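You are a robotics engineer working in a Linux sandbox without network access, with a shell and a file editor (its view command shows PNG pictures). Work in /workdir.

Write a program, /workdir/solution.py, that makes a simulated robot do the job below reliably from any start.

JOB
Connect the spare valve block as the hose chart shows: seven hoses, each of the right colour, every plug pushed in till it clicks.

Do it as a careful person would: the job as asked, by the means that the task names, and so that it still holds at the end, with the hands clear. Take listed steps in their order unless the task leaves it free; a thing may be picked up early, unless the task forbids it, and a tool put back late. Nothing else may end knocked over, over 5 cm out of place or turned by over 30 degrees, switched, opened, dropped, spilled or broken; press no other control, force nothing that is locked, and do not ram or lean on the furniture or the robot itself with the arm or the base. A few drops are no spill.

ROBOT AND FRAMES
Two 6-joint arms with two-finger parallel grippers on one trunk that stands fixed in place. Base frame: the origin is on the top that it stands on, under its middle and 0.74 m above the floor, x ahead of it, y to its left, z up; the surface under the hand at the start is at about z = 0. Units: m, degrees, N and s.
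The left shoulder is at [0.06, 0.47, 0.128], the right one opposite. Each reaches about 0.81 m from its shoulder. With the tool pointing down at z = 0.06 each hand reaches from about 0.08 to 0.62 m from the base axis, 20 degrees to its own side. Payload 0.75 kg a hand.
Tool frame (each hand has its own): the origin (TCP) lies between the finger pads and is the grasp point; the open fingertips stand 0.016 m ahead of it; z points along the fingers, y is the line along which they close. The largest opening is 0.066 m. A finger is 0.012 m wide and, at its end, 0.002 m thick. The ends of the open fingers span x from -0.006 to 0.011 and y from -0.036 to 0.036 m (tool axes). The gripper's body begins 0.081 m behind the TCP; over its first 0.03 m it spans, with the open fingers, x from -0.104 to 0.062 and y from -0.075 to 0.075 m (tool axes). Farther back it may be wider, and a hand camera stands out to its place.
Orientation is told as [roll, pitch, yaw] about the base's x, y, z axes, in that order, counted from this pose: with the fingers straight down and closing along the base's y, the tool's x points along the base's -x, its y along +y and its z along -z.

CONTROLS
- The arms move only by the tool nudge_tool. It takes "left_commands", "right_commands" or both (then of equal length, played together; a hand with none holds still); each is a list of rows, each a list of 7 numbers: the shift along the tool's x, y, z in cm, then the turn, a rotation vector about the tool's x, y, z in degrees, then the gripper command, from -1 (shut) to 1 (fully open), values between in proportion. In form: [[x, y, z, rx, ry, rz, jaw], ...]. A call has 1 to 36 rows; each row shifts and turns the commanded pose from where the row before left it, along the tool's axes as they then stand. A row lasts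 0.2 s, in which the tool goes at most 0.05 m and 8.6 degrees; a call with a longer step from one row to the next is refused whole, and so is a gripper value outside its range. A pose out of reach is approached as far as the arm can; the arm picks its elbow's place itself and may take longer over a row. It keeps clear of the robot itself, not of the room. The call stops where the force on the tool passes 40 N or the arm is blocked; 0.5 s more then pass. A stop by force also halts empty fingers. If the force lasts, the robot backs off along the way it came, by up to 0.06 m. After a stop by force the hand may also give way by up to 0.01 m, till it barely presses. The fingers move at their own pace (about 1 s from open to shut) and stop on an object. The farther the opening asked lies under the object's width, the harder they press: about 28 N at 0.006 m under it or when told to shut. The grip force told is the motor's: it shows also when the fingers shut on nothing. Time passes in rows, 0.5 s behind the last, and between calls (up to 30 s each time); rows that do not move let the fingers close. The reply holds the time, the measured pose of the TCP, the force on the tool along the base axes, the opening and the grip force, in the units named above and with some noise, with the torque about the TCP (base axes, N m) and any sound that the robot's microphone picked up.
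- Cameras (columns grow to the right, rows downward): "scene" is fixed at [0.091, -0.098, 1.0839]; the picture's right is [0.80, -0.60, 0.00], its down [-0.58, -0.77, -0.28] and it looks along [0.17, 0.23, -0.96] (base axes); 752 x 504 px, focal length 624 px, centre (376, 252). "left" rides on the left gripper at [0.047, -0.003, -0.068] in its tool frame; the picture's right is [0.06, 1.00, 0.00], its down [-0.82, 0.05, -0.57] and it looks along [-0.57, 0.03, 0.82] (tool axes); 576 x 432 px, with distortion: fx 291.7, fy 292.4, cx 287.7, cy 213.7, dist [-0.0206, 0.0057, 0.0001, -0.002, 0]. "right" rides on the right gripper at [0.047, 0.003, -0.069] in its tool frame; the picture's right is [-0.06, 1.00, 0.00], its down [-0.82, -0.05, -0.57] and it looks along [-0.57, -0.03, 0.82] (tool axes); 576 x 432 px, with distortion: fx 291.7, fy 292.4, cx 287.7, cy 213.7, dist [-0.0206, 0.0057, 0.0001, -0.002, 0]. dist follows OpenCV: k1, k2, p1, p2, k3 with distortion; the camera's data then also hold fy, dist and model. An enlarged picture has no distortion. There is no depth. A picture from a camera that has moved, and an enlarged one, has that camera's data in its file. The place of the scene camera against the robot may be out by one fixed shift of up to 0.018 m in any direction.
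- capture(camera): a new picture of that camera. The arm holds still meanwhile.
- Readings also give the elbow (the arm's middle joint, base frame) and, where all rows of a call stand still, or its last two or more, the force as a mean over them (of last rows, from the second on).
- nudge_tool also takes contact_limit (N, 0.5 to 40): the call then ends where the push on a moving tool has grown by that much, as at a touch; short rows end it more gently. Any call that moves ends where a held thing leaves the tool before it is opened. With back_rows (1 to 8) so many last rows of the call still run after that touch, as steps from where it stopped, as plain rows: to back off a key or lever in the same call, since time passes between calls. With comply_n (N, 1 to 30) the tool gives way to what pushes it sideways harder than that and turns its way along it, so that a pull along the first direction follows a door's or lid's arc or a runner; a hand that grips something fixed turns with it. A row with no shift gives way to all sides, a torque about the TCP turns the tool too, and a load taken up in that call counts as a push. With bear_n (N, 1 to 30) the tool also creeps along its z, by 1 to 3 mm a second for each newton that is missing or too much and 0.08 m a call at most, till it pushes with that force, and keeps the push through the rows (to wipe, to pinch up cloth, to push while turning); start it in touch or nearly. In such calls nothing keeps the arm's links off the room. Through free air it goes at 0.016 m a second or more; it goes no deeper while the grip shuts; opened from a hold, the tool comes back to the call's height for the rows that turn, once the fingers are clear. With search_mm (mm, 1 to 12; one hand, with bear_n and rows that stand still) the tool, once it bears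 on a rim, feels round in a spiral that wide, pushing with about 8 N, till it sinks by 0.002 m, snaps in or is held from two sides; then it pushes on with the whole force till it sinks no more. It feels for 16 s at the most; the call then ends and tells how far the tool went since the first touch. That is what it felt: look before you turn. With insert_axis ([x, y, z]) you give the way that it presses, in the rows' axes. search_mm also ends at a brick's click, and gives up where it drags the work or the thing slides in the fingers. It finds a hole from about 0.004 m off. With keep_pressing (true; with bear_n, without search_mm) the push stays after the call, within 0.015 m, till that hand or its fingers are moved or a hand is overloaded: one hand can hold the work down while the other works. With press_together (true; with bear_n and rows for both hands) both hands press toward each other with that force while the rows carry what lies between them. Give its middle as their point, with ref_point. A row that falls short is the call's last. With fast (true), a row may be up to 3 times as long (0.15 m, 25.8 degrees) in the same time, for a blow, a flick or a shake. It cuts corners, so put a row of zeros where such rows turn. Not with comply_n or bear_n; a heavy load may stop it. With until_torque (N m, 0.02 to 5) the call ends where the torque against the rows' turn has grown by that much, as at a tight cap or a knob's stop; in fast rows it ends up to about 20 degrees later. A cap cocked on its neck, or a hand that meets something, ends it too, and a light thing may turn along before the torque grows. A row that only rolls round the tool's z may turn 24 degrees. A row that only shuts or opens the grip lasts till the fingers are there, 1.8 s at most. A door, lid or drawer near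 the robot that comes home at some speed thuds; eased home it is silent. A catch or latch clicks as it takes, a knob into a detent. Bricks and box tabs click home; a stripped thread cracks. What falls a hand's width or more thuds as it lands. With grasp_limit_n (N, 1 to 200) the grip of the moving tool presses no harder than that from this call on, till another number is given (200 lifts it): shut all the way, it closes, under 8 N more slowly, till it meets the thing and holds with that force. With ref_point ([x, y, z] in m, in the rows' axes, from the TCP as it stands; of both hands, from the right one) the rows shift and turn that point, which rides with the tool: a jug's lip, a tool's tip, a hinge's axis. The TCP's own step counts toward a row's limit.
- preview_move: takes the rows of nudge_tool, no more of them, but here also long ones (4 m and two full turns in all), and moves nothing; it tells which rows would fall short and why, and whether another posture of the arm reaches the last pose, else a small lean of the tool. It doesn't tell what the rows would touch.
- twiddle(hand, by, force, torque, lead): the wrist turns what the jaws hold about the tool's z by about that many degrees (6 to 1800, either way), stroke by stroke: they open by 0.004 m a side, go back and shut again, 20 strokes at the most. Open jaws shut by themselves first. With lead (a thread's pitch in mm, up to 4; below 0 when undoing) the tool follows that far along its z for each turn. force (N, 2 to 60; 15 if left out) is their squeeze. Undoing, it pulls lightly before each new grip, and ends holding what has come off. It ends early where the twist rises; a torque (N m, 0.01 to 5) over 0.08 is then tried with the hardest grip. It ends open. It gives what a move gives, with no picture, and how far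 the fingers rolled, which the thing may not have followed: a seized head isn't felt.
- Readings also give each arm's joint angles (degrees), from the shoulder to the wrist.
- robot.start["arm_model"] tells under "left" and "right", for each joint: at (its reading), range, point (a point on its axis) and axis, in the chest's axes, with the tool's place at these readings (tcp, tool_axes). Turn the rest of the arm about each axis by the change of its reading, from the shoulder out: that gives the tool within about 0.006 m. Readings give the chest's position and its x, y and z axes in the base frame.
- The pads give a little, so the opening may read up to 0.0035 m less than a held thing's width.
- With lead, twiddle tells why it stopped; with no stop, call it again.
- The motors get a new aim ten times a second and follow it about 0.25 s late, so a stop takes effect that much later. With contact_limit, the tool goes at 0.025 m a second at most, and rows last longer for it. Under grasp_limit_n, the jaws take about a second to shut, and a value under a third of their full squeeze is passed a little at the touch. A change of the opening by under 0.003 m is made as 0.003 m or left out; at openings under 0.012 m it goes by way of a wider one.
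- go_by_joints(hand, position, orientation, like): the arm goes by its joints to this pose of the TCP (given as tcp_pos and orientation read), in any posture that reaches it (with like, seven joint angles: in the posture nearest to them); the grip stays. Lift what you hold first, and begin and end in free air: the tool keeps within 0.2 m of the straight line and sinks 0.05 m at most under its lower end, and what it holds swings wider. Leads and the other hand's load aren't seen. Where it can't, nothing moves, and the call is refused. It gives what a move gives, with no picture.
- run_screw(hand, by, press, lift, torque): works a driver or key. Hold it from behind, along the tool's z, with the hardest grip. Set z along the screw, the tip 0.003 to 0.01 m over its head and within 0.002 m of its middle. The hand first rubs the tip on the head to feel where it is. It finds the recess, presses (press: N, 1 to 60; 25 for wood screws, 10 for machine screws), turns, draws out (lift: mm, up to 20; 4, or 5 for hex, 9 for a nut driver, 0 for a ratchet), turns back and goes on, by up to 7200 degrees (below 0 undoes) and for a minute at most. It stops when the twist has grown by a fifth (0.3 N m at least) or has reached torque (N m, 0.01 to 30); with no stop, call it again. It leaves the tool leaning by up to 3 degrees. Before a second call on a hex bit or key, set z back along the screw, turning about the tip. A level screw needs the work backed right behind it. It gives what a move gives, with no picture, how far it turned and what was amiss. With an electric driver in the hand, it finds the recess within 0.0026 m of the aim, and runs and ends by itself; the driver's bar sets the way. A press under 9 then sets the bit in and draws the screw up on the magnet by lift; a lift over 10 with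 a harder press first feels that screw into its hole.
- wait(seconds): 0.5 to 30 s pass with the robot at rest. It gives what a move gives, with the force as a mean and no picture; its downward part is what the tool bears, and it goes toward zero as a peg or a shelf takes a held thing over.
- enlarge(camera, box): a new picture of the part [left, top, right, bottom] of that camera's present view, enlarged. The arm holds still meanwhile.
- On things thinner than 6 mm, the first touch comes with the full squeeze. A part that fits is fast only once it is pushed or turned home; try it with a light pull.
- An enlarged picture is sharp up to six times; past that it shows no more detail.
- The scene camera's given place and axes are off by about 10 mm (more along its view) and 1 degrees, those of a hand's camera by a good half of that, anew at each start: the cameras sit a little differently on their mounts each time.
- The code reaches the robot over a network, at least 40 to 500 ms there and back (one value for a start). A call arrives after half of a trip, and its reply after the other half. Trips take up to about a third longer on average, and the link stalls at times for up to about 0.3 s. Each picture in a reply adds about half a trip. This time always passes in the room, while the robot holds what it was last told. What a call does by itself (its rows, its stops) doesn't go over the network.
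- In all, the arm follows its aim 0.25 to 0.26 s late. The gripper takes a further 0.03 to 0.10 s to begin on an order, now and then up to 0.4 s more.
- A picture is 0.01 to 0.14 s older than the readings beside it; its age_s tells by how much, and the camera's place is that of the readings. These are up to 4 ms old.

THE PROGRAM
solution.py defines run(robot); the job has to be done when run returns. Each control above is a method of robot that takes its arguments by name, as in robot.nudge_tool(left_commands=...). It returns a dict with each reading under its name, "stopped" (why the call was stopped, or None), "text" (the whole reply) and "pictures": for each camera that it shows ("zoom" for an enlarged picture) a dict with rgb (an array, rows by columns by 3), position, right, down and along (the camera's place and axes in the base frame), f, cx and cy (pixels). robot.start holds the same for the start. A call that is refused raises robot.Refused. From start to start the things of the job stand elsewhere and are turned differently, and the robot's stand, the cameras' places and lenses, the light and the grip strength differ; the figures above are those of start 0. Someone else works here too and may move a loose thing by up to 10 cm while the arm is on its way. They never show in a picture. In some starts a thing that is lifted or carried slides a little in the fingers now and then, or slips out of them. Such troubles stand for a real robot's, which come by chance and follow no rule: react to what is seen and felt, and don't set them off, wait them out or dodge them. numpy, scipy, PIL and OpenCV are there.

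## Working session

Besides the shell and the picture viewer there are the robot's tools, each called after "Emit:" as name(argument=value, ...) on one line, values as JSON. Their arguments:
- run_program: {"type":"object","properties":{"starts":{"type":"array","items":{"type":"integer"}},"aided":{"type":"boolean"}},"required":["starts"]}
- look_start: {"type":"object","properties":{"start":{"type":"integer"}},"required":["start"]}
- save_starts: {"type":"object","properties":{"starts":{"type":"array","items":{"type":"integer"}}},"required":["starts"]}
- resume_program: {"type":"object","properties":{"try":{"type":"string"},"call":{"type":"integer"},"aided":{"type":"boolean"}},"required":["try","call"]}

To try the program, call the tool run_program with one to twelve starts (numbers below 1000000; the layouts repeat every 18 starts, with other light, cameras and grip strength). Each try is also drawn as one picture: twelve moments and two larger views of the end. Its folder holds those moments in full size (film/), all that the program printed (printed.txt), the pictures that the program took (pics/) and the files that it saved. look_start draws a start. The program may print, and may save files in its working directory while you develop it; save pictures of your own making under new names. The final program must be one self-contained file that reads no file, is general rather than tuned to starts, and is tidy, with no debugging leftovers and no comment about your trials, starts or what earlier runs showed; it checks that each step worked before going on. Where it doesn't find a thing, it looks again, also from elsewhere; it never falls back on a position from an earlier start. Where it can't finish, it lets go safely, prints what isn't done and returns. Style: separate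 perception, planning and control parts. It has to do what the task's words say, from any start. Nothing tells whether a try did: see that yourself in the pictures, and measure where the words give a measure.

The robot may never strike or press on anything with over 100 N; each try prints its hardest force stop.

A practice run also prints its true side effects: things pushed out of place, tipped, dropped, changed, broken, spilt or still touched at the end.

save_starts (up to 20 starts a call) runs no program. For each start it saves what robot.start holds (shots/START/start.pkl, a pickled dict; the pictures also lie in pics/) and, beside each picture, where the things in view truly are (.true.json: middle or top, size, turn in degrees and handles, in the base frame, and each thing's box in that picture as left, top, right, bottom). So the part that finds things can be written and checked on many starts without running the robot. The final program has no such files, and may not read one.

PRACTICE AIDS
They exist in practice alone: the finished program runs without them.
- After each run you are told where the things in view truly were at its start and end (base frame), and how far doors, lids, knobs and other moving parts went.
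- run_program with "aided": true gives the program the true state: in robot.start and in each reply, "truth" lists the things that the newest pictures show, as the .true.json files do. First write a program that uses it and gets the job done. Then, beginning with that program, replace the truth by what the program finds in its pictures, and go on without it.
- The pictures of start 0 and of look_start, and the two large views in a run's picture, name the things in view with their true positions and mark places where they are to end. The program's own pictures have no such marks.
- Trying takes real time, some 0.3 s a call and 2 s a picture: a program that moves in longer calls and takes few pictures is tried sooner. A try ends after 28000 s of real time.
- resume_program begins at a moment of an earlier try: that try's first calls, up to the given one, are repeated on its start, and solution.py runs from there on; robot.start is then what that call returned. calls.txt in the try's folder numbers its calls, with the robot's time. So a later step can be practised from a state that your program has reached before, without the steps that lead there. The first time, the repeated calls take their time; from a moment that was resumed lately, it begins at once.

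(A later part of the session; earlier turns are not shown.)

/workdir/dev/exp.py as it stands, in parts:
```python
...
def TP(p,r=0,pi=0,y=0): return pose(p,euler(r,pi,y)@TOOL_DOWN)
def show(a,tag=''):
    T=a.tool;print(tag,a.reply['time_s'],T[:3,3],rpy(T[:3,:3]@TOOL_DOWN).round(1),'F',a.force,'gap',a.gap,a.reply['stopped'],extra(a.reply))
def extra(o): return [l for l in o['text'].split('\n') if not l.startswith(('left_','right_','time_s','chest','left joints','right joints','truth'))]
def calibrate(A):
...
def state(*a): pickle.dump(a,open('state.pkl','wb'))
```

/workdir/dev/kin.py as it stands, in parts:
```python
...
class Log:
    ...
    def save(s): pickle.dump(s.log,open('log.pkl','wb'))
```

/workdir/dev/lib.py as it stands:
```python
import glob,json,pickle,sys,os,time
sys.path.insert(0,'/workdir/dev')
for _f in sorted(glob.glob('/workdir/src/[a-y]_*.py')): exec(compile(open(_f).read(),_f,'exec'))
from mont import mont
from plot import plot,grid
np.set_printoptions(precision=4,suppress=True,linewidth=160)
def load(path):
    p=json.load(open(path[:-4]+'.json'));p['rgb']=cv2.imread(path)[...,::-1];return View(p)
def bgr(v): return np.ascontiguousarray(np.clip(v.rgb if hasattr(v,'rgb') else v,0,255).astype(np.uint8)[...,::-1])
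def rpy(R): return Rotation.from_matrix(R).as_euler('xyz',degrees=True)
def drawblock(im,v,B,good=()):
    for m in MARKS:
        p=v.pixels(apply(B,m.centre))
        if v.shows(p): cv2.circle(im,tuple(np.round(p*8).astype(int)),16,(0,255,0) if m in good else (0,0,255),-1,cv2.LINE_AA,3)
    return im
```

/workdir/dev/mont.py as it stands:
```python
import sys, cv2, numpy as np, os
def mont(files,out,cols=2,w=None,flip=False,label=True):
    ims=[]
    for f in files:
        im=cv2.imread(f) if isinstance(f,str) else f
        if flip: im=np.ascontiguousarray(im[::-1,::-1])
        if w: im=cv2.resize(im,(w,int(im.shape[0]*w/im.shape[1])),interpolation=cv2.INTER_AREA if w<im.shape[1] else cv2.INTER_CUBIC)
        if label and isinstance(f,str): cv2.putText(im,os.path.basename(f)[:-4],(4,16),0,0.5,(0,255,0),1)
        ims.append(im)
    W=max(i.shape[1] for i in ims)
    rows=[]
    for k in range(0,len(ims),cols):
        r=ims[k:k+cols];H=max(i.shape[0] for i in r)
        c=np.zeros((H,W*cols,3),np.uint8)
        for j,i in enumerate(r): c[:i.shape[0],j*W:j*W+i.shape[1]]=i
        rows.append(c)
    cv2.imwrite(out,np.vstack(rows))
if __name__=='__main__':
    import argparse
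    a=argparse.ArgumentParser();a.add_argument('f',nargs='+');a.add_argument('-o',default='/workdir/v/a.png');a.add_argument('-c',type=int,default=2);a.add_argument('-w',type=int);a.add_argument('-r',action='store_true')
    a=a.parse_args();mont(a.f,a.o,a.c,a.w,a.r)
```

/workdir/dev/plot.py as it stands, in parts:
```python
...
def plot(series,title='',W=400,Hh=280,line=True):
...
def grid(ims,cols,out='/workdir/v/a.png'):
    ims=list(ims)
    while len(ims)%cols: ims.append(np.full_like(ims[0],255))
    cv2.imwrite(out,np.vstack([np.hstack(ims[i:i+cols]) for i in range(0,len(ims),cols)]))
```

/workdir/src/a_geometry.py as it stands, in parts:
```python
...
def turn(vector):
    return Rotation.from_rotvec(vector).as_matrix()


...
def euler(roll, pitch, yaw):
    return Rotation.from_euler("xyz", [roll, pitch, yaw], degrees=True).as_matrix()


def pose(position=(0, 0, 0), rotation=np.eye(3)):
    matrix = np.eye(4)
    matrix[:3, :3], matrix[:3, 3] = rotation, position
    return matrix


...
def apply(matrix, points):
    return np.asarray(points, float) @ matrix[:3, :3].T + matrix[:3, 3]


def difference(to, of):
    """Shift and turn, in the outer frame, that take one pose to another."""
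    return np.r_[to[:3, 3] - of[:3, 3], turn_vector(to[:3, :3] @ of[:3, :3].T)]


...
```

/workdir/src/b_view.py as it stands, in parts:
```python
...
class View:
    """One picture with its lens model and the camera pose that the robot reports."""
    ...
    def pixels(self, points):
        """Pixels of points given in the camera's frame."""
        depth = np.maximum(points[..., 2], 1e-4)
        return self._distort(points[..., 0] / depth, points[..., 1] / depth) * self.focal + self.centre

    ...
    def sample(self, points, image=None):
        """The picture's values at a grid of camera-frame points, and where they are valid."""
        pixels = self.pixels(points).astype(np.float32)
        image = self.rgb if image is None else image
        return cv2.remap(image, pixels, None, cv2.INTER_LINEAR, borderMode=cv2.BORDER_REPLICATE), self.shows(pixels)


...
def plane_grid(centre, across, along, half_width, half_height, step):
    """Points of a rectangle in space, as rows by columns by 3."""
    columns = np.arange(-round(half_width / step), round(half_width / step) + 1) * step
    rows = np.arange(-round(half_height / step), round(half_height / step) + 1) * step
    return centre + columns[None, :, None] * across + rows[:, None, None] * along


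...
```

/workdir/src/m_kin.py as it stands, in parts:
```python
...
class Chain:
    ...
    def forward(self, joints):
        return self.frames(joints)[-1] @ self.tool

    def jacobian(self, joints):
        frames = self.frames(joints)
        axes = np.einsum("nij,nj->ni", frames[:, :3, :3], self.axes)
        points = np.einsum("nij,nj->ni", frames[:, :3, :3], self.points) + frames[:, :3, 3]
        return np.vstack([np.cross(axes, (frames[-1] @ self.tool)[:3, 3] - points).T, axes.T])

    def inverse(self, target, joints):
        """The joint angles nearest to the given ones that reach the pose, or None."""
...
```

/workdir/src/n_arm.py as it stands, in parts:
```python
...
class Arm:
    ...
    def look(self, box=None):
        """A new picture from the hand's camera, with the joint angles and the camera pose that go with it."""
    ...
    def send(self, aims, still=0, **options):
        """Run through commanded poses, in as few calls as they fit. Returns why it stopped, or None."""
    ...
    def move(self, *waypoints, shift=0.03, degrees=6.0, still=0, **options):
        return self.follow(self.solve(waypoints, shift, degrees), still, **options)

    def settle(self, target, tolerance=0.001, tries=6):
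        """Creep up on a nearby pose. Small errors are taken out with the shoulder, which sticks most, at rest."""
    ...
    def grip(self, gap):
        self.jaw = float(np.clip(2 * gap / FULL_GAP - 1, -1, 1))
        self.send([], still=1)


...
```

```bash
cd /workdir; cat > dev/t5.py <<'EOF'
from lib import *
(out,),=[pickle.load(open('runs/008_start14/state.pkl','rb'))]
ims=[]
for k,(v,T) in enumerate(out):
    ax=T[:3,0]*-1 if k==0 else T[:3,1]
    g=plane_grid(T[:3,3]+[0,0,0.10],ax,-UP,0.12 if k<2 else 0.09,0.13,0.0005)
    im=v.sample(apply(inverse(v.reported),g))[0];im=bgr(255*(im/255)**0.55)
    H,W=im.shape[:2]
    for t in range(-300,300,20):
        cv2.line(im,(W//2+2*t,0),(W//2+2*t,H),(0,255,0) if t else (0,0,255));y=H//2+200-2*t;cv2.line(im,(0,y),(W,y),(0,255,0) if t else (0,0,255))
    ims.append(cv2.addWeighted(im,0.25,bgr(255*(v.sample(apply(inverse(v.reported),g))[0]/255)**0.55),0.75,0))
cv2.imwrite('v/a.png',np.hstack(ims))
rec=pickle.load(open('runs/008_start14/rec.pkl','rb'));ims=[]
for j in (2,4,0,3):
    for amp in (0.1,0.25):
        r=[x for x in rec if x[0]==j and x[1]==amp];qc=np.degrees([x[2] for x in r]);q=np.degrees([x[3] for x in r])
        t=np.arange(len(r))
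        ims.append(plot([(t,qc[:,j]-qc[0,j]),(t,q[:,j]-qc[0,j])]+[(t,q[:,i]-q[0,i]) for i in (1,2,4) if i!=j],f'j{j} {amp}',Hh=220))
grid(ims,4,'v/b.png')
EOF
python3 dev/t5.py
```

```text
(no output)
```

View /workdir/v/a.png

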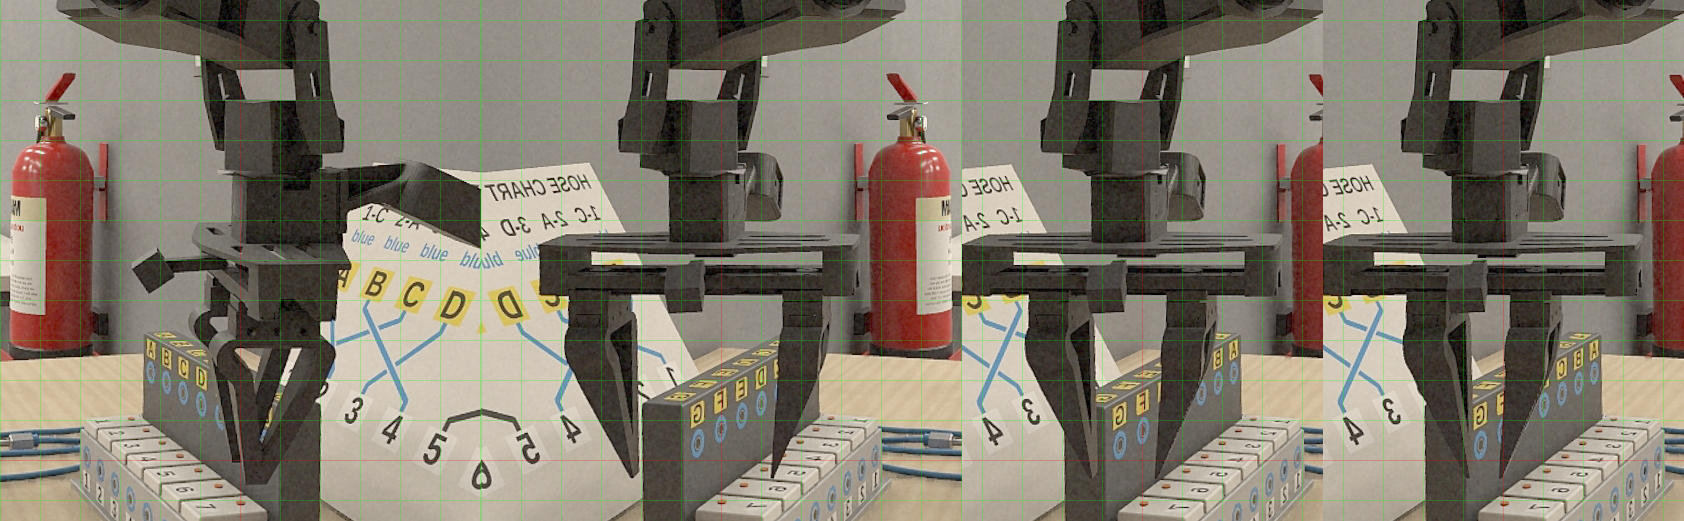

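View /workdir/v/b.png

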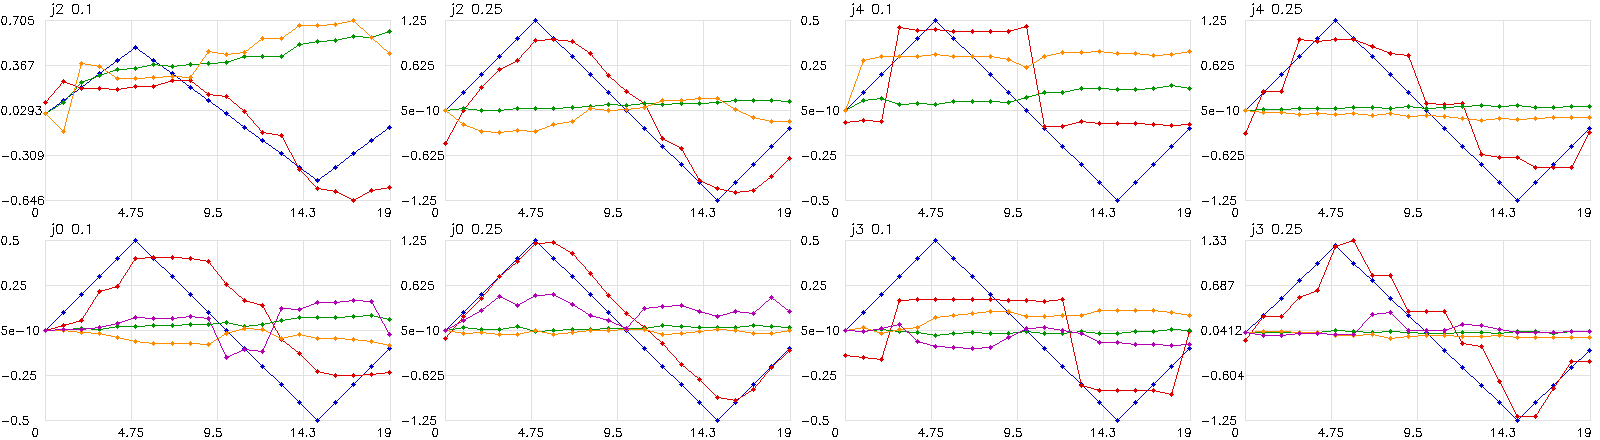

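```bash
cd /workdir; cat >> dev/exp.py <<'EOF'
def grasp_pose(P,yaw,lean=22,back=0.006): return pose(P,euler(0,0,yaw))@pose([-back,0,0])@TP([0,0,0],0,-lean,0)@pose([0,0,-0.011])
def truth(o):
    t=o['truth'];t=t if isinstance(t,list) else t['things']
    return [(x['centre'],x['yaw'],x['tilt']) for x in t if x['name']=='hose plug']
def scene(robot,P,r=120):
    sc=View(robot.start['pictures']['scene']) if 'scene' in robot.start['pictures'] else robot.sc
    p=sc.pixels(apply(inverse(sc.reported),P))
    return robot.enlarge(camera='scene',box=[max(0,int(p[0]-r)),max(0,int(p[1]-r*.67)),min(752,int(p[0]+r)),min(504,int(p[1]+r*.67))])
EOF
cat > solution.py <<'EOF'
import sys;sys.path.insert(0,'/workdir/dev')
from exp import *
def run(robot):
    robot=Log(robot)
    try: main(robot)
    finally: robot.save()
def main(robot):
    L=Arm(robot,'left');R=Arm(robot,'right')
    R.move(TP([0.2,-0.45,0.3],0,0,30))
    c=calibrate(L)
    G=grasp_pose([0.175,0.135,0.007],-177)
    L.move(TP([0.25,0.15,0.15],0,-22,0),TP([0.2,0.15,0.12],0,-22,-90),G@pose([0,0,-0.06]),degrees=8);L.grip(0.036);show(L)
    L.move(G@pose([0,0,-0.025]),shift=0.015);L.settle(G@pose([0,0,-0.025]),0.0015,3);show(L)
    L.look()
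    L.move(G,shift=0.006);show(L);L.settle(G,0.001,3);show(L);L.look()
    L.grip(0);show(L);v=L.look();L.look([208,90,368,250])
    L.move(pose([0,0,0.06])@G,shift=0.02);show(L);print(truth(scene(robot,[0.3,0.1,0.1],200))[:8])
    L.move(pose([0,0,0.15])@G,shift=0.02);show(L);print(truth(scene(robot,[0.3,0.1,0.1],200))[:8])
    L.move(TP([0.2,0.12,0.2],0,-22,-90));show(L);print(truth(scene(robot,[0.3,0.1,0.1],200))[:8])
    L.move(TP([0.22,0.09,0.2],0,-22,0));show(L);print(truth(scene(robot,[0.3,0.1,0.1],200))[:8])
    H=c.block@pose(PORTS['1'])@grasp_pose([-0.02,0,0],0)
    L.move(pose([-0.08,0,0.04])@H,pose([-0.015,0,0])@H);L.settle(pose([-0.015,0,0])@H,0.0015,3);show(L);print(truth(scene(robot,[0.3,0.1,0.1],200))[:8])
    L.look();L.look([208,90,368,250])
    state({k:v for k,v in L.__dict__.items() if k not in('robot',)},c.block,View(robot.start['pictures']['scene']))
EOF
```

```text
(no output)
```

Emit:
run_program(starts=[14], aided=true)

```text
start 14: the program ran to its end; ended at 50 s after 35 calls; force stops 0; side effects: air pluga is still touched; picture: runs/009_start14/film.png
truly, at the start (base frame, m): blue air hose middle [0.524, 0.232, 0.004]; hose plug middle [0.383, 0.227, 0.007], turned -88.0 degrees; hose plug middle [0.665, 0.236, 0.007], turned -88.0 degrees; blue air hose middle [0.394, 0.265, 0.004]; hose plug middle [0.253, 0.266, 0.007], turned -90.0 degrees; hose plug middle [0.535, 0.265, 0.007], turned -90.0 degrees; blue air hose middle [0.356, 0.207, 0.004]; hose plug middle [0.215, 0.211, 0.007], turned -92.0 degrees; hose plug middle [0.497, 0.203, 0.007], turned -92.0 degrees; blue air hose middle [0.316, 0.142, 0.004]; hose plug middle [0.175, 0.135, 0.007], turned -87.0 degrees; hose plug middle [0.457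, 0.149, 0.007], turned -87.0 degrees; black air hose middle [0.382, -0.176, 0.004]; hose plug middle [0.242, -0.167, 0.007], turned -94.0 degrees; hose plug middle [0.523, -0.186, 0.007], turned -94.0 degrees; black air hose middle [0.391, -0.245, 0.004]
truly, at the end (base frame, m): blue air hose middle [0.524, 0.232, 0.004]; hose plug middle [0.383, 0.227, 0.007], turned -88.0 degrees; blue air hose middle [0.394, 0.265, 0.004]; hose plug middle [0.253, 0.266, 0.007], turned -90.0 degrees; blue air hose middle [0.356, 0.208, 0.004]; hose plug middle [0.215, 0.212, 0.007], turned -92.0 degrees; blue air hose middle [0.235, 0.082, 0.015]; hose plug middle [0.374, 0.086, 0.031], turned 89.0 degrees; hose plug middle [0.095, 0.07, 0.007], turned 96.0 degrees; black air hose middle [0.382, -0.176, 0.004]; hose plug middle [0.242, -0.167, 0.007], turned -94.0 degrees; hose plug middle [0.523, -0.186, 0.007], turned -94.0 degrees; black air hose middle [0.391, -0.245, 0.004]; hose plug middle [0.25, -0.246, 0.007], turned -90.0 degrees; hose plug middle [0.532, -0.245, 0.007], turned -90.0 degrees; red air hose middle [0.426, -0.277, 0.004]
-0.2]
left offs [ 0.   0.2 -0.  -0.8  1.4 -0.9] mount [ 0.0018  0.0035 -0.001   0.0048 -0.0051 -0.0032] block [ 0.4029 -0.0141  0.0321] [0.     0.     0.2214]
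 29.5 [0.2084 0.136  0.0729] [   0.1  -22.1 -176.9] F [-6.9 11.3 -0.7] gap 0.0358 None []
 31.7 [0.1947 0.1356 0.0399] [   0.1  -21.7 -176.9] F [ 2.6 -2.8  1.5] gap 0.0358 None []
 33.4 [0.186  0.1344 0.0174] [   0.1  -22.  -176.9] F [ 1.7 -1.2  6. ] gap 0.0358 None []
 35.4 [0.1858 0.1349 0.0171] [   0.1  -22.  -176.9] F [ 6.9 -9.   3.8] gap 0.0365 None []
 36.7 [0.1848 0.1352 0.0173] [   0.1  -22.1 -177.1] F [ 3.8 -6.4  3.1] gap 0.0144 None []
 38.4 [0.1857 0.1355 0.0755] [  -0.6  -21.7 -176.8] F [ 2.5 -2.9 -6.8] gap 0.0144 None []
[([0.383, 0.227, 0.007], -88.0, 90), ([0.253, 0.266, 0.007], -90.0, 90), ([0.215, 0.211, 0.007], -92.0, 90), ([0.176, 0.134, 0.066], -87.0, 90), ([0.242, -0.167, 0.007], -94.0, 90), ([0.523, -0.186, 0.007], -94.0, 90), ([0.25, -0.246, 0.007], -90.0, 90), ([0.532, -0.245, 0.007], -90.0, 90)]
 40.1 [0.1852 0.1353 0.1642] [  -0.5  -21.9 -176.9] F [ 0.8  0.4 -7.8] gap 0.0144 None []
[([0.383, 0.227, 0.007], -88.0, 90), ([0.253, 0.266, 0.007], -90.0, 90), ([0.215, 0.211, 0.007], -92.0, 90), ([0.175, 0.135, 0.154], -87.0, 90), ([0.413, 0.147, 0.014], -88.0, 50), ([0.242, -0.167, 0.007], -94.0, 90), ([0.523, -0.186, 0.007], -94.0, 90), ([0.25, -0.246, 0.007], -90.0, 90)]
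 43.8 [0.2001 0.1201 0.1994] [  0.3 -22.2 -90.3] F [  5.9 -12.2   3.6] gap 0.0144 None []
[([0.383, 0.227, 0.007], -88.0, 90), ([0.253, 0.266, 0.007], -90.0, 90), ([0.215, 0.211, 0.007], -92.0, 90), ([0.203, 0.107, 0.189], 0.0, 90), ([0.337, 0.206, 0.016], -50.0, 44), ([0.242, -0.167, 0.007], -94.0, 90), ([0.523, -0.186, 0.007], -94.0, 90), ([0.25, -0.246, 0.007], -90.0, 90)]
 47.7 [0.2193 0.0911 0.1985] [  0.1 -22.2  -0.1] F [-1.9 12.8 -6. ] gap 0.0144 None []
[([0.383, 0.227, 0.007], -88.0, 90), ([0.253, 0.266, 0.007], -90.0, 90), ([0.215, 0.212, 0.007], -92.0, 90), ([0.237, 0.09, 0.188], 89.0, 90), ([0.06, 0.191, 0.019], 60.0, 38), ([0.242, -0.167, 0.007], -94.0, 90), ([0.523, -0.186, 0.007], -94.0, 90), ([0.25, -0.246, 0.007], -90.0, 90)]
 50.0 [0.357  0.0885 0.0414] [  0.4 -22.   -0. ] F [-7.6 12.4  0.6] gap 0.0144 None []
[([0.383, 0.227, 0.007], -88.0, 90), ([0.253, 0.266, 0.007], -90.0, 90), ([0.215, 0.212, 0.007], -92.0, 90), ([0.374, 0.087, 0.031], 89.0, 90), ([0.095, 0.07, 0.007], 96.0, 90), ([0.242, -0.167, 0.007], -94.0, 90), ([0.523, -0.186, 0.007], -94.0, 90), ([0.25, -0.246, 0.007], -90.0, 90)]
```

```bash
cd /workdir/runs/009_start14/pics; python3 /workdir/dev/mont.py $(ls *.png | tail -11) -c 4 -w 480
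```

```text
(no output)
```

View /workdir/v/a.png

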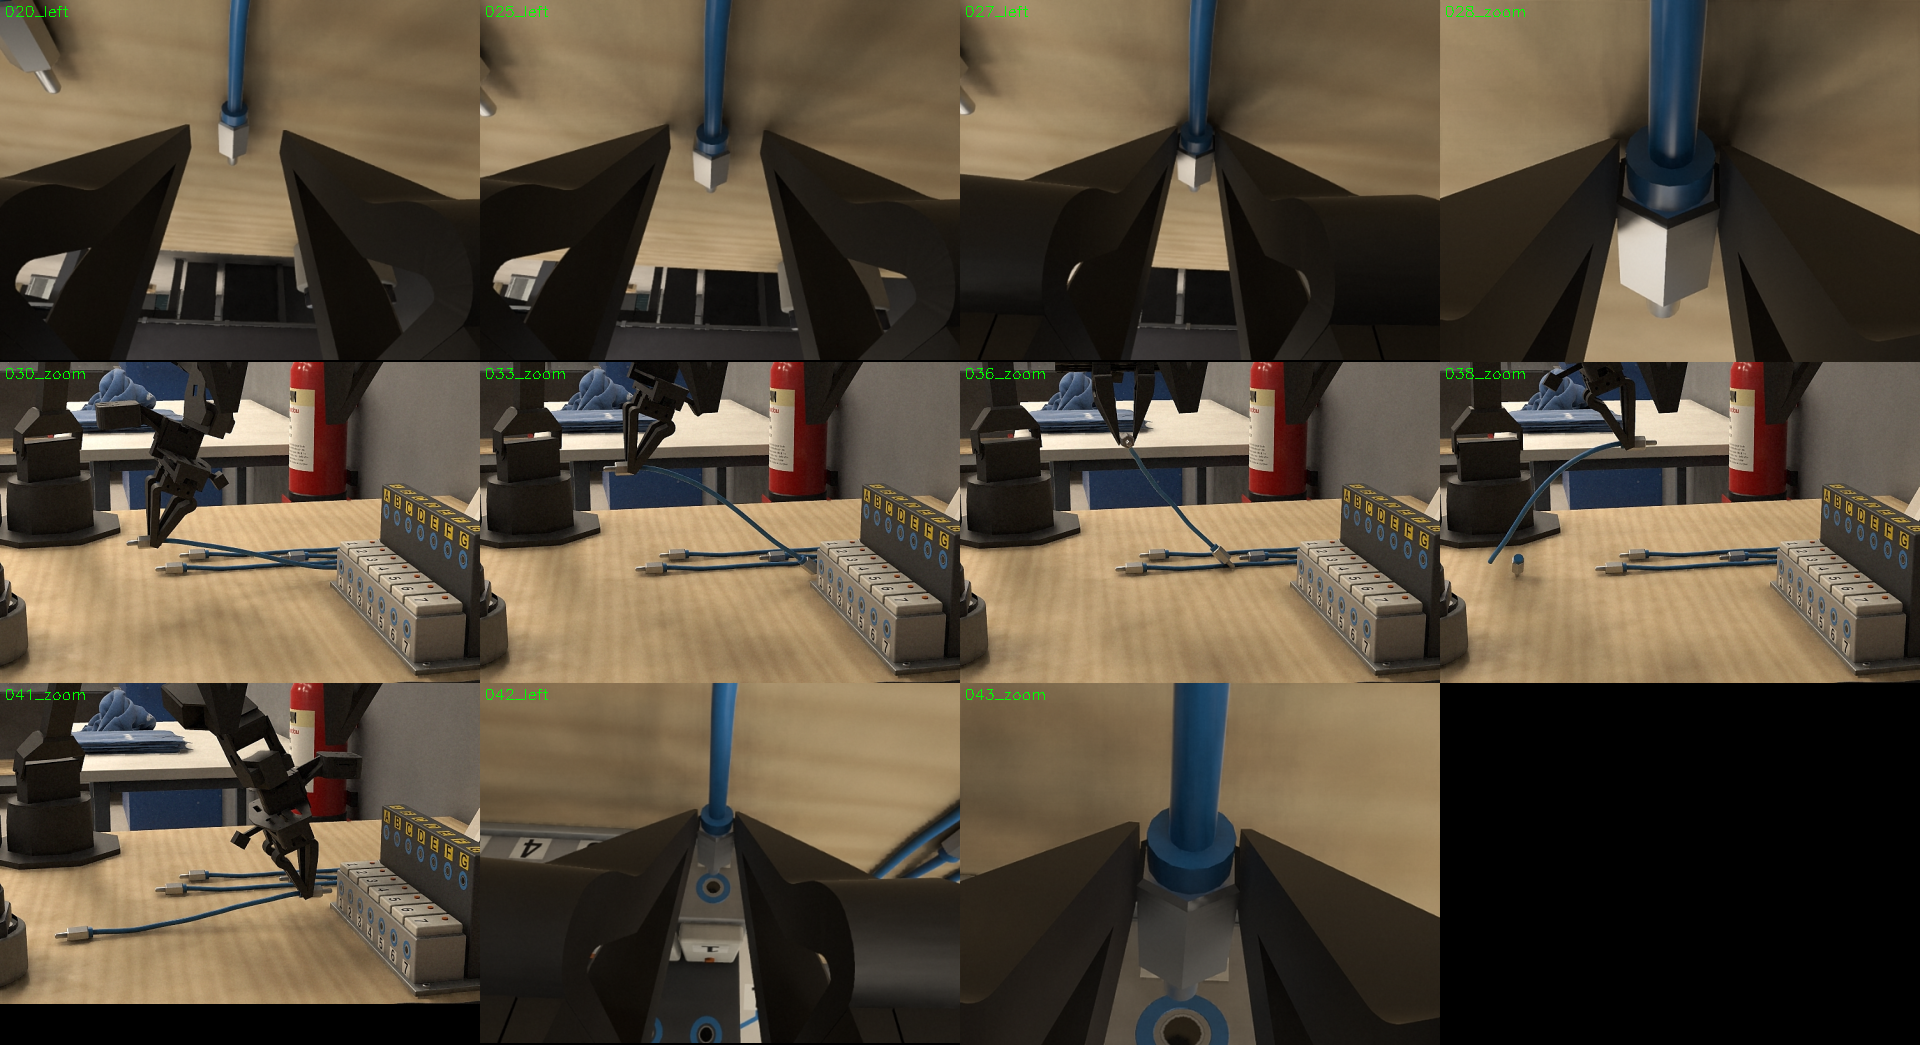

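```bash
cd /workdir; cat >> dev/exp.py <<'EOF'
def restore(robot,d):
    A=Arm.__new__(Arm);A.__dict__.update(d);A.robot=robot;return A
def keep(A): return {k:v for k,v in A.__dict__.items() if k!='robot'}
EOF
cat > solution.py <<'EOF'
import sys;sys.path.insert(0,'/workdir/dev')
from exp import *
def run(robot):
    robot=Log(robot)
    try: main(robot)
    finally: robot.save()
def main(robot):
    d,B,robot.sc=pickle.load(open('/workdir/runs/009_start14/state.pkl','rb'));L=restore(robot,d)
    H=B@pose(PORTS['1'])@grasp_pose([-0.02,0,0],0)
    L.settle(pose([-0.004,0,0.001])@H,0.001,5);show(L);print(truth(scene(robot,[0.39,0.09,0.03],40))[:8]);L.look([208,110,368,270])
    ax=H[:3,:3].T@B[:3,0]
    L.send([],still=3,bear_n=25,search_mm=4,insert_axis=ax.tolist());show(L);print(truth(scene(robot,[0.39,0.09,0.03],40))[:8]);L.look([208,110,368,270])
    L.send([],still=3);show(L);print(truth(scene(robot,[0.39,0.09,0.03],40))[:8])
EOF
```

```text
(no output)
```

Emit:
resume_program(try="009_start14", call=35, aided=true)

```text
start 14: the program ran to its end; ended at 64 s after 11 calls; force stops 1, the hardest at 40 N; side effects: air pluga is still touched; picture: runs/010_start14/film.png
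truly, at the start (base frame, m): blue air hose middle [0.524, 0.232, 0.004]; hose plug middle [0.383, 0.227, 0.007], turned -88.0 degrees; hose plug middle [0.665, 0.236, 0.007], turned -88.0 degrees; blue air hose middle [0.394, 0.265, 0.004]; hose plug middle [0.253, 0.266, 0.007], turned -90.0 degrees; hose plug middle [0.535, 0.265, 0.007], turned -90.0 degrees; blue air hose middle [0.356, 0.207, 0.004]; hose plug middle [0.215, 0.211, 0.007], turned -92.0 degrees; hose plug middle [0.497, 0.203, 0.007], turned -92.0 degrees; blue air hose middle [0.316, 0.142, 0.004]; hose plug middle [0.175, 0.135, 0.007], turned -87.0 degrees; hose plug middle [0.457, 0.149, 0.007], turned -87.0 degrees; black air hose middle [0.382, -0.176, 0.004]; hose plug middle [0.242, -0.167, 0.007], turned -94.0 degrees; hose plug middle [0.523, -0.186, 0.007], turned -94.0 degrees; black air hose middle [0.391, -0.245, 0.004]
truly, at the end (base frame, m): blue air hose middle [0.524, 0.232, 0.004]; hose plug middle [0.383, 0.227, 0.007], turned -88.0 degrees; hose plug middle [0.665, 0.236, 0.007], turned -88.0 degrees; blue air hose middle [0.394, 0.265, 0.004]; hose plug middle [0.253, 0.266, 0.007], turned -90.0 degrees; hose plug middle [0.535, 0.265, 0.007], turned -90.0 degrees; blue air hose middle [0.356, 0.208, 0.004]; hose plug middle [0.215, 0.212, 0.007], turned -92.0 degrees; hose plug middle [0.497, 0.203, 0.007], turned -92.0 degrees; blue air hose middle [0.255, 0.082, 0.015]; hose plug middle [0.394, 0.087, 0.033], turned 88.0 degrees; hose plug middle [0.114, 0.077, 0.008], turned 94.0 degrees; black air hose middle [0.382, -0.176, 0.004]; hose plug middle [0.242, -0.167, 0.007], turned -94.0 degrees; hose plug middle [0.523, -0.186, 0.007], turned -94.0 degrees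; black air hose middle [0.391, -0.245, 0.004]
 54.4 [0.369  0.0875 0.0433] [ -1.4 -22.4   0.3] F [ 2.6 -5.5  3.7] gap 0.0144 None []
[([0.383, 0.227, 0.007], -88.0, 90), ([0.665, 0.236, 0.007], -88.0, 90), ([0.253, 0.266, 0.007], -90.0, 90), ([0.535, 0.265, 0.007], -90.0, 90), ([0.215, 0.212, 0.007], -92.0, 90), ([0.497, 0.203, 0.007], -92.0, 90), ([0.386, 0.085, 0.033], 89.0, 90), ([0.106, 0.073, 0.007], 95.0, 90)]
 62.4 [0.3856 0.0891 0.0397] [ -1.2 -19.7  -0.7] F [  7.5 -10.8   1.5] gap 0.0128 stopped in row 3 (left hand): the force on the tool passed its limit at 40 N (the readings are from after the stop); the commanded pose is now the measured one ['the left tool went since the first touch: [0.0125, 0.0002, -0.0032]', 'stops so far: 1, the hardest at 40 N', 'stopped in row 3 (left hand): the force on the tool passed its limit at 40 N (the readings are from after the stop); the commanded pose is now the measured one']
[([0.383, 0.227, 0.007], -88.0, 90), ([0.665, 0.236, 0.007], -88.0, 90), ([0.253, 0.266, 0.007], -90.0, 90), ([0.535, 0.265, 0.007], -90.0, 90), ([0.215, 0.212, 0.007], -92.0, 90), ([0.497, 0.203, 0.007], -92.0, 90), ([0.394, 0.087, 0.033], 88.0, 93), ([0.114, 0.077, 0.008], 94.0, 90)]
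 63.8 [0.3857 0.0891 0.0396] [ -1.2 -19.8  -0.7] F [  7.2 -10.6   2. ] gap 0.0128 None ['stops so far: 1, the hardest at 40 N']
[([0.383, 0.227, 0.007], -88.0, 90), ([0.665, 0.236, 0.007], -88.0, 90), ([0.253, 0.266, 0.007], -90.0, 90), ([0.535, 0.265, 0.007], -90.0, 90), ([0.215, 0.212, 0.007], -92.0, 90), ([0.497, 0.203, 0.007], -92.0, 90), ([0.394, 0.087, 0.033], 88.0, 93), ([0.114, 0.077, 0.008], 94.0, 90)]
```

```bash
cd /workdir/runs/010_start14/pics; python3 /workdir/dev/mont.py $(ls *zoom.png | head -4) -c 4 -w 480
```

```text
(no output)
```

View /workdir/v/a.png

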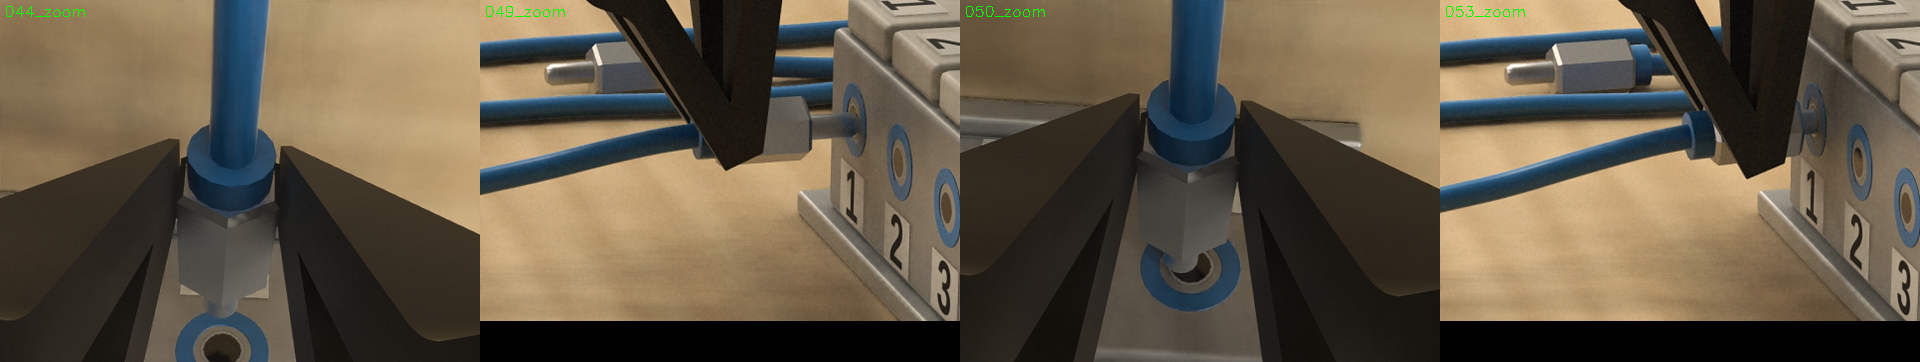

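```bash
cd /workdir; python3 - <<'EOF'
import sys;sys.path.insert(0,'dev')
from lib import *
log=pickle.load(open('runs/010_start14/log.pkl','rb'))
for n,k,o in log:
    if n=='nudge_tool': print(o['time_s'],o['left_tcp_pos'],o['left_finger_gap'],o['left_grip_force'],o['left_force'],o['left_ft_torque'])
print([k for k in o]);print([ (k,o) for n,k,o in log if 'bear_n' in k][0][1]['text'][-600:])
EOF
cd runs/010_start14/pics; python3 /workdir/dev/mont.py $(ls *zoom.png | tail -2) -c 2
```

```text
51.4 [0.3683, 0.0818, 0.0455] 0.0144 33.0 [-7.8, 10.1, 0.1] [0.37, 0.02, 0.09]
52.4 [0.3682, 0.0832, 0.0442] 0.0144 32.2 [2.8, -5.6, 2.7] [0.03, 0.16, 0.1]
53.4 [0.3679, 0.0828, 0.0463] 0.0144 33.4 [-6.7, 13.0, -0.4] [-0.45, -0.03, -0.1]
54.4 [0.3687, 0.082, 0.045] 0.0144 32.8 [2.6, -5.5, 3.7] [0.4, 0.09, 0.18]
62.4 [0.3857, 0.0836, 0.0416] 0.0128 32.6 [7.5, -10.8, 1.5] [0.29, 0.24, 0.14]
63.8 [0.3857, 0.0836, 0.0416] 0.0128 32.1 [7.2, -10.6, 2.0] [0.31, 0.27, 0.13]
['stopped', 'text', '9.33 times; it has an f, cx and cy of its own', 'truth', 'pictures']
[-0.04, -0.04, 0.01]
right_finger_gap: 0.0659
right_grip_force: 0.1
right_joint angles: [5.8, -39.4, 0.0, 109.9, 1.0, 109.9, -24.2]
right_elbow: [-0.084, -0.485, 0.3981]
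left joints allow a turn about the tool's z of: [240.0, -100.0]
the left tool went since the first touch: [0.0125, 0.0002, -0.0032]
chest position: [-0.0001, 0.0, 0.128]
chest axes: [[1.0, 0.0, 0.0], [0.0, 1.0, 0.0], [0.0, 0.0, 1.0]]
stops so far: 1, the hardest at 40 N
stopped in row 3 (left hand): the force on the tool passed its limit at 40 N (the readings are from after the stop); the commanded pose is now the measured one
```

View /workdir/v/a.png

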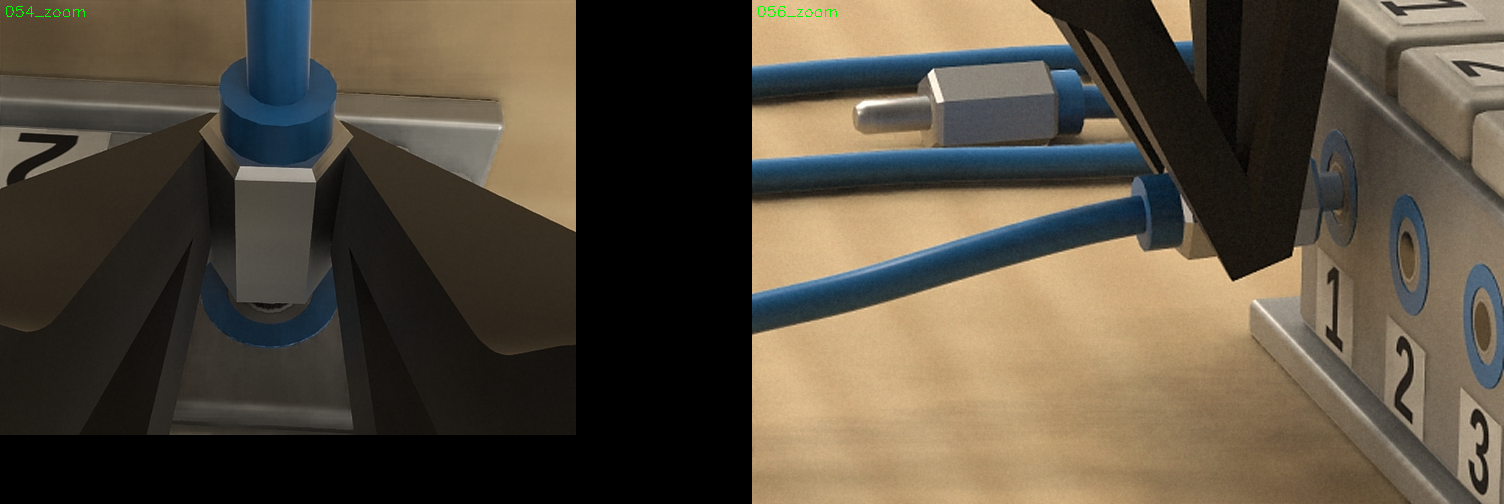

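```bash
cd /workdir; tail -3 runs/010_start14/calls.txt; cat >> dev/exp.py <<'EOF'
def near(o,P):
    t=truth(o);return min(t,key=lambda x:np.linalg.norm(np.array(x[0])-P)) if t else None
def snd(o): return [l[:90] for l in extra(o) if 'stops so far' not in l]
def line(a,tag=''):
    T=a.tool;print(tag,(T[:3,3]*1000).round(1),rpy(T[:3,:3]@TOOL_DOWN).round(1),'F',a.force,'gap',a.gap,snd(a.reply))
EOF
cat > solution.py <<'EOF'
import sys;sys.path.insert(0,'/workdir/dev')
from exp import *
def run(robot):
    robot=Log(robot)
    try: main(robot)
    finally: robot.save()
def main(robot):
    d,B,robot.sc=pickle.load(open('/workdir/runs/009_start14/state.pkl','rb'));L=restore(robot,d)
    H=B@pose(PORTS['1'])@grasp_pose([-0.02,0.0015,0],0)
    L.settle(pose([-0.006,0,0.001])@H,0.001,8);line(L)
    P=[0.39,0.088,0.03]
    for i in range(16):
        L.send([pose([0.002,0,0])@L.aim],still=1);line(L,i);print('    ',near(scene(robot,P,40),P))
        if L.reply['stopped']: break
    L.look([208,110,368,270])
EOF
```

```text
44 62.5 s enlarge
45 63.8 s nudge_tool
46 63.9 s enlarge
```

Emit:
resume_program(try="009_start14", call=35, aided=true)

```text
start 14: the program ran to its end; ended at 70 s after 34 calls; force stops 0; side effects: air pluga is still touched; picture: runs/011_start14/film.png
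truly, at the start (base frame, m): blue air hose middle [0.524, 0.232, 0.004]; hose plug middle [0.383, 0.227, 0.007], turned -88.0 degrees; hose plug middle [0.665, 0.236, 0.007], turned -88.0 degrees; blue air hose middle [0.394, 0.265, 0.004]; hose plug middle [0.253, 0.266, 0.007], turned -90.0 degrees; hose plug middle [0.535, 0.265, 0.007], turned -90.0 degrees; blue air hose middle [0.356, 0.207, 0.004]; hose plug middle [0.215, 0.211, 0.007], turned -92.0 degrees; hose plug middle [0.497, 0.203, 0.007], turned -92.0 degrees; blue air hose middle [0.316, 0.142, 0.004]; hose plug middle [0.175, 0.135, 0.007], turned -87.0 degrees; hose plug middle [0.457, 0.149, 0.007], turned -87.0 degrees; black air hose middle [0.382, -0.176, 0.004]; hose plug middle [0.242, -0.167, 0.007], turned -94.0 degrees; hose plug middle [0.523, -0.186, 0.007], turned -94.0 degrees; black air hose middle [0.391, -0.245, 0.004]
truly, at the end (base frame, m): blue air hose middle [0.524, 0.232, 0.004]; hose plug middle [0.383, 0.227, 0.007], turned -88.0 degrees; blue air hose middle [0.394, 0.265, 0.004]; hose plug middle [0.253, 0.266, 0.007], turned -90.0 degrees; blue air hose middle [0.356, 0.208, 0.004]; hose plug middle [0.215, 0.212, 0.007], turned -92.0 degrees; blue air hose middle [0.254, 0.081, 0.013]; hose plug middle [0.393, 0.086, 0.033], turned 91.0 degrees; hose plug middle [0.113, 0.073, 0.007], turned 93.0 degrees; black air hose middle [0.382, -0.176, 0.004]; hose plug middle [0.242, -0.167, 0.007], turned -94.0 degrees; hose plug middle [0.523, -0.186, 0.007], turned -94.0 degrees; black air hose middle [0.391, -0.245, 0.004]; hose plug middle [0.25, -0.246, 0.007], turned -90.0 degrees; hose plug middle [0.532, -0.245, 0.007], turned -90.0 degrees; red air hose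 middle [0.426, -0.277, 0.004]
 [366.4  89.4  42.7] [ -0.8 -22.1   0.5] F [-6.4  6.8 -0.3] gap 0.0144 []
0 [369.   88.4  44.7] [ -1.1 -22.2   0.6] F [-6.9 11.4 -0.4] gap 0.0144 []
     ([0.386, 0.086, 0.035], 90.0, 90)
1 [369.7  88.   45. ] [ -1.2 -22.1   0.6] F [-9.4 13.4 -0.6] gap 0.0144 []
     ([0.386, 0.086, 0.035], 90.0, 90)
2 [371.7  88.7  44.3] [ -1.2 -22.    0.8] F [-11.4  14.8  -1.3] gap 0.0144 []
     ([0.388, 0.087, 0.034], 90.0, 90)
3 [372.2  88.6  44.2] [ -1.2 -21.9   0.9] F [-13.8  17.1   1.5] gap 0.0144 []
     ([0.389, 0.087, 0.034], 90.0, 90)
4 [373.2  88.3  44.3] [ -1.3 -21.8   1.1] F [-15.9  17.3   0.4] gap 0.0144 []
     ([0.39, 0.087, 0.034], 91.0, 90)
5 [373.8  88.2  44.1] [ -1.3 -21.7   1. ] F [-16.8  16.6   1. ] gap 0.0144 []
     ([0.39, 0.087, 0.034], 91.0, 90)
6 [375.8  88.5  44.3] [ -1.2 -21.6   0.9] F [-16.1  16.6   0.4] gap 0.0144 []
     ([0.392, 0.087, 0.034], 91.0, 90)
7 [376.3  88.2  44. ] [ -1.2 -21.4   1. ] F [-19.3  18.1   1.7] gap 0.0144 []
     ([0.393, 0.086, 0.034], 92.0, 90)
8 [376.4  87.8  43.4] [ -1.1 -21.2   1. ] F [-21.4  20.8   2.4] gap 0.0147 []
     ([0.393, 0.086, 0.034], 92.0, 91)
9 [376.6  87.7  43.2] [ -1. -21.   1.] F [-23.7  22.7   3.9] gap 0.0147 []
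     ([0.393, 0.086, 0.034], 92.0, 92)
10 [376.9  87.6  42.7] [ -0.9 -20.8   1.1] F [-25.5  24.8   4.5] gap 0.0147 []
     ([0.393, 0.086, 0.033], 93.0, 93)
11 [377.1  87.6  42.5] [ -0.8 -20.7   1. ] F [-26.2  24.7   4.7] gap 0.0147 []
     ([0.393, 0.086, 0.033], 93.0, 93)
12 [378.5  87.6  41.8] [ -0.8 -20.5   1.1] F [-28.   25.5   4.6] gap 0.0147 []
     ([0.393, 0.086, 0.033], 93.0, 94)
13 [379.7  87.9  41.2] [ -0.7 -20.3   1. ] F [-29.3  26.4   4.5] gap 0.0147 []
     ([0.393, 0.086, 0.033], 92.0, 94)
14 [379.9  88.   41.1] [ -0.8 -20.1   1.2] F [-6.5  7.1  0.2] gap 0.0144 []
     ([0.393, 0.086, 0.033], 92.0, 94)
15 [379.9  88.1  41.2] [ -0.8 -20.    1.1] F [-10.   11.5  -0.2] gap 0.0144 []
     ([0.393, 0.086, 0.033], 91.0, 94)
```

```bash
cd /workdir; cat > dev/t6.py <<'EOF'
from lib import *
d,B,sc=pickle.load(open('runs/009_start14/state.pkl','rb'));ch=d['chain'];aim=d['aim'].copy();q=d['joints']
log=pickle.load(open('runs/011_start14/log.pkl','rb'))
for n,k,o in log:
    if n!='nudge_tool': continue
    for r in k['left_commands']: aim=aim@pose(np.array(r[:3])/100,turn(np.radians(r[3:6])))
    T=pose(o['left_tcp_pos'],euler(*o['left_orientation'])@TOOL_DOWN);q=ch.inverse(T,q);qc=ch.inverse(aim,q);J=ch.jacobian(q)
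    print((difference(aim,T)[:3]*1000).round(1),np.degrees(qc-q).round(2),(-J.T@np.r_[o['left_force'],o['left_ft_torque']]).round(2),o['left_ft_torque'])
print(J)
EOF
python3 dev/t6.py
```

```text
[ 1.9 -2.4  1.2] [-0.12  0.17 -0.5   0.18 -0.19 -0.36] [-0.28 -1.23 -3.43 -0.43 -2.02  0.04] [0.37, 0.0, 0.11]
[ 1.2 -1.4 -0.8] [-0.09  0.29 -0.31  0.1  -0.19 -0.27] [ 0.89 -1.48 -4.7  -0.29 -2.78  0.05] [0.24, -0.01, 0.04]
[ 2.5 -1.  -1.2] [-0.17  0.47 -0.5  -0.08 -0.04 -0.25] [ 0.47 -1.5  -5.42 -0.57 -2.97  0.  ] [-0.08, -0.1, -0.03]
[ 2.5 -1.7 -0.4] [-0.11  0.45 -0.61 -0.13  0.01 -0.39] [ 0.19 -2.01 -6.34 -0.84 -3.34 -0.04] [-0.14, -0.08, -0.01]
[ 4.  -1.6 -0.4] [-0.25  0.53 -0.73 -0.19 -0.08 -0.59] [-0.06 -0.71 -6.34 -0.82 -3.65 -0.04] [-0.27, -0.22, -0.06]
[ 5.  -1.3 -0.5] [-0.36  0.54 -0.7  -0.26 -0.25 -0.83] [-0.79 -1.37 -7.1  -1.15 -3.88 -0.04] [-0.26, -0.21, -0.05]
[ 6.4 -1.2 -0.3] [-0.47  0.64 -0.88 -0.35 -0.21 -0.81] [-1.28 -1.1  -6.92 -1.27 -3.85 -0.09] [-0.21, -0.22, 0.02]
[ 6.3 -1.5 -0.5] [-0.39  0.7  -0.91 -0.52 -0.21 -0.53] [-1.02 -1.31 -6.92 -1.18 -3.77 -0.06] [-0.27, -0.23, -0.03]
[ 7.8 -1.2 -0.2] [-0.51  0.72 -0.96 -0.71 -0.32 -0.63] [-1.73 -0.91 -7.48 -1.47 -4.23 -0.11] [-0.27, -0.24, 0.02]
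[ 9.7 -0.8  0.4] [-0.75  0.67 -0.97 -0.67 -0.56 -0.9 ] [-1.72 -0.9  -8.41 -1.55 -4.88 -0.08] [-0.23, -0.23, 0.0]
[11.5 -0.7  0.6] [-0.87  0.78 -1.14 -0.86 -0.61 -0.92] [-1.97 -0.46 -8.94 -1.7  -5.42 -0.1 ] [-0.18, -0.19, 0.04]
[13.1 -0.6  1.1] [-0.98  0.72 -1.07 -1.12 -0.95 -0.87] [-1.92 -0.42 -9.65 -1.85 -5.96 -0.17] [-0.19, -0.15, 0.11]
[14.9 -0.6  1.3] [-1.13  0.86 -1.32 -1.17 -0.93 -1.02] [-2.28 -0.35 -9.69 -1.95 -5.96 -0.12] [-0.22, -0.11, 0.05]
[15.5 -0.6  2. ] [-1.19  0.78 -1.31 -1.18 -1.05 -1.18] [ -2.64  -0.54 -10.24  -2.17  -6.25  -0.18] [-0.24, -0.11, 0.1]
[16.3 -0.9  2.6] [-1.19  0.78 -1.39 -1.37 -1.11 -1.  ] [ -2.84  -0.77 -10.8   -2.23  -6.57  -0.14] [-0.19, -0.12, 0.08]
[18.1 -1.   2.7] [-1.29  0.95 -1.64 -1.56 -1.1  -1.21] [-0.4  -0.35 -2.67 -0.32 -1.38  0.06] [-0.27, -0.25, -0.15]
[20.  -1.1  2.6] [-1.44  1.15 -1.95 -1.63 -1.06 -1.23] [-0.28 -1.01 -4.6  -0.59 -2.45 -0.01] [-0.29, -0.25, -0.09]
[[-0.3874 -0.0469 -0.1795 -0.1356 -0.0705  0.    ]
 [-0.32    0.071   0.2714 -0.0603  0.184   0.0001]
 [-0.     -0.4996 -0.3103 -0.0473 -0.0329  0.    ]
 [ 0.      0.8341  0.8341 -0.4899  0.8706 -0.3429]
 [ 0.      0.5516  0.5516  0.7408  0.3877  0.0362]
 [-1.      0.      0.      0.4596  0.303   0.9387]]
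```

```bash
cd /workdir; cat > solution.py <<'EOF'
import sys;sys.path.insert(0,'/workdir/dev')
from exp import *
def run(robot):
    robot=Log(robot)
    try: main(robot)
    finally: robot.save()
def main(robot):
    d,B,robot.sc=pickle.load(open('/workdir/runs/009_start14/state.pkl','rb'));L=restore(robot,d)
    H=B@pose(PORTS['1'])@grasp_pose([-0.02,0.0015,0],0)
    L.settle(pose([-0.006,0,0.001])@H,0.001,8);line(L)
    P=[0.39,0.088,0.03]
    for i in range(4):
        L.send([pose([0.002,0,0])@L.aim],still=1);line(L,i)
    K=np.array([200,250,300,80,250,10.])
    qc=L.chain.inverse(L.aim,L.joints)
    for i in range(14):
        J=L.chain.jacobian(L.joints)
        qc=qc+J[:3].T@np.array([3,0,0])/K
        L.send([L.chain.forward(qc)],still=1);line(L,i);print('    ',near(scene(robot,P,40),P),np.degrees(qc-L.joints).round(2),(difference(L.aim,L.tool)[:3]*1000).round(1))
        if L.reply['stopped'] or snd(L.reply): break
    L.look([208,110,368,270])
EOF
```

```text
(no output)
```

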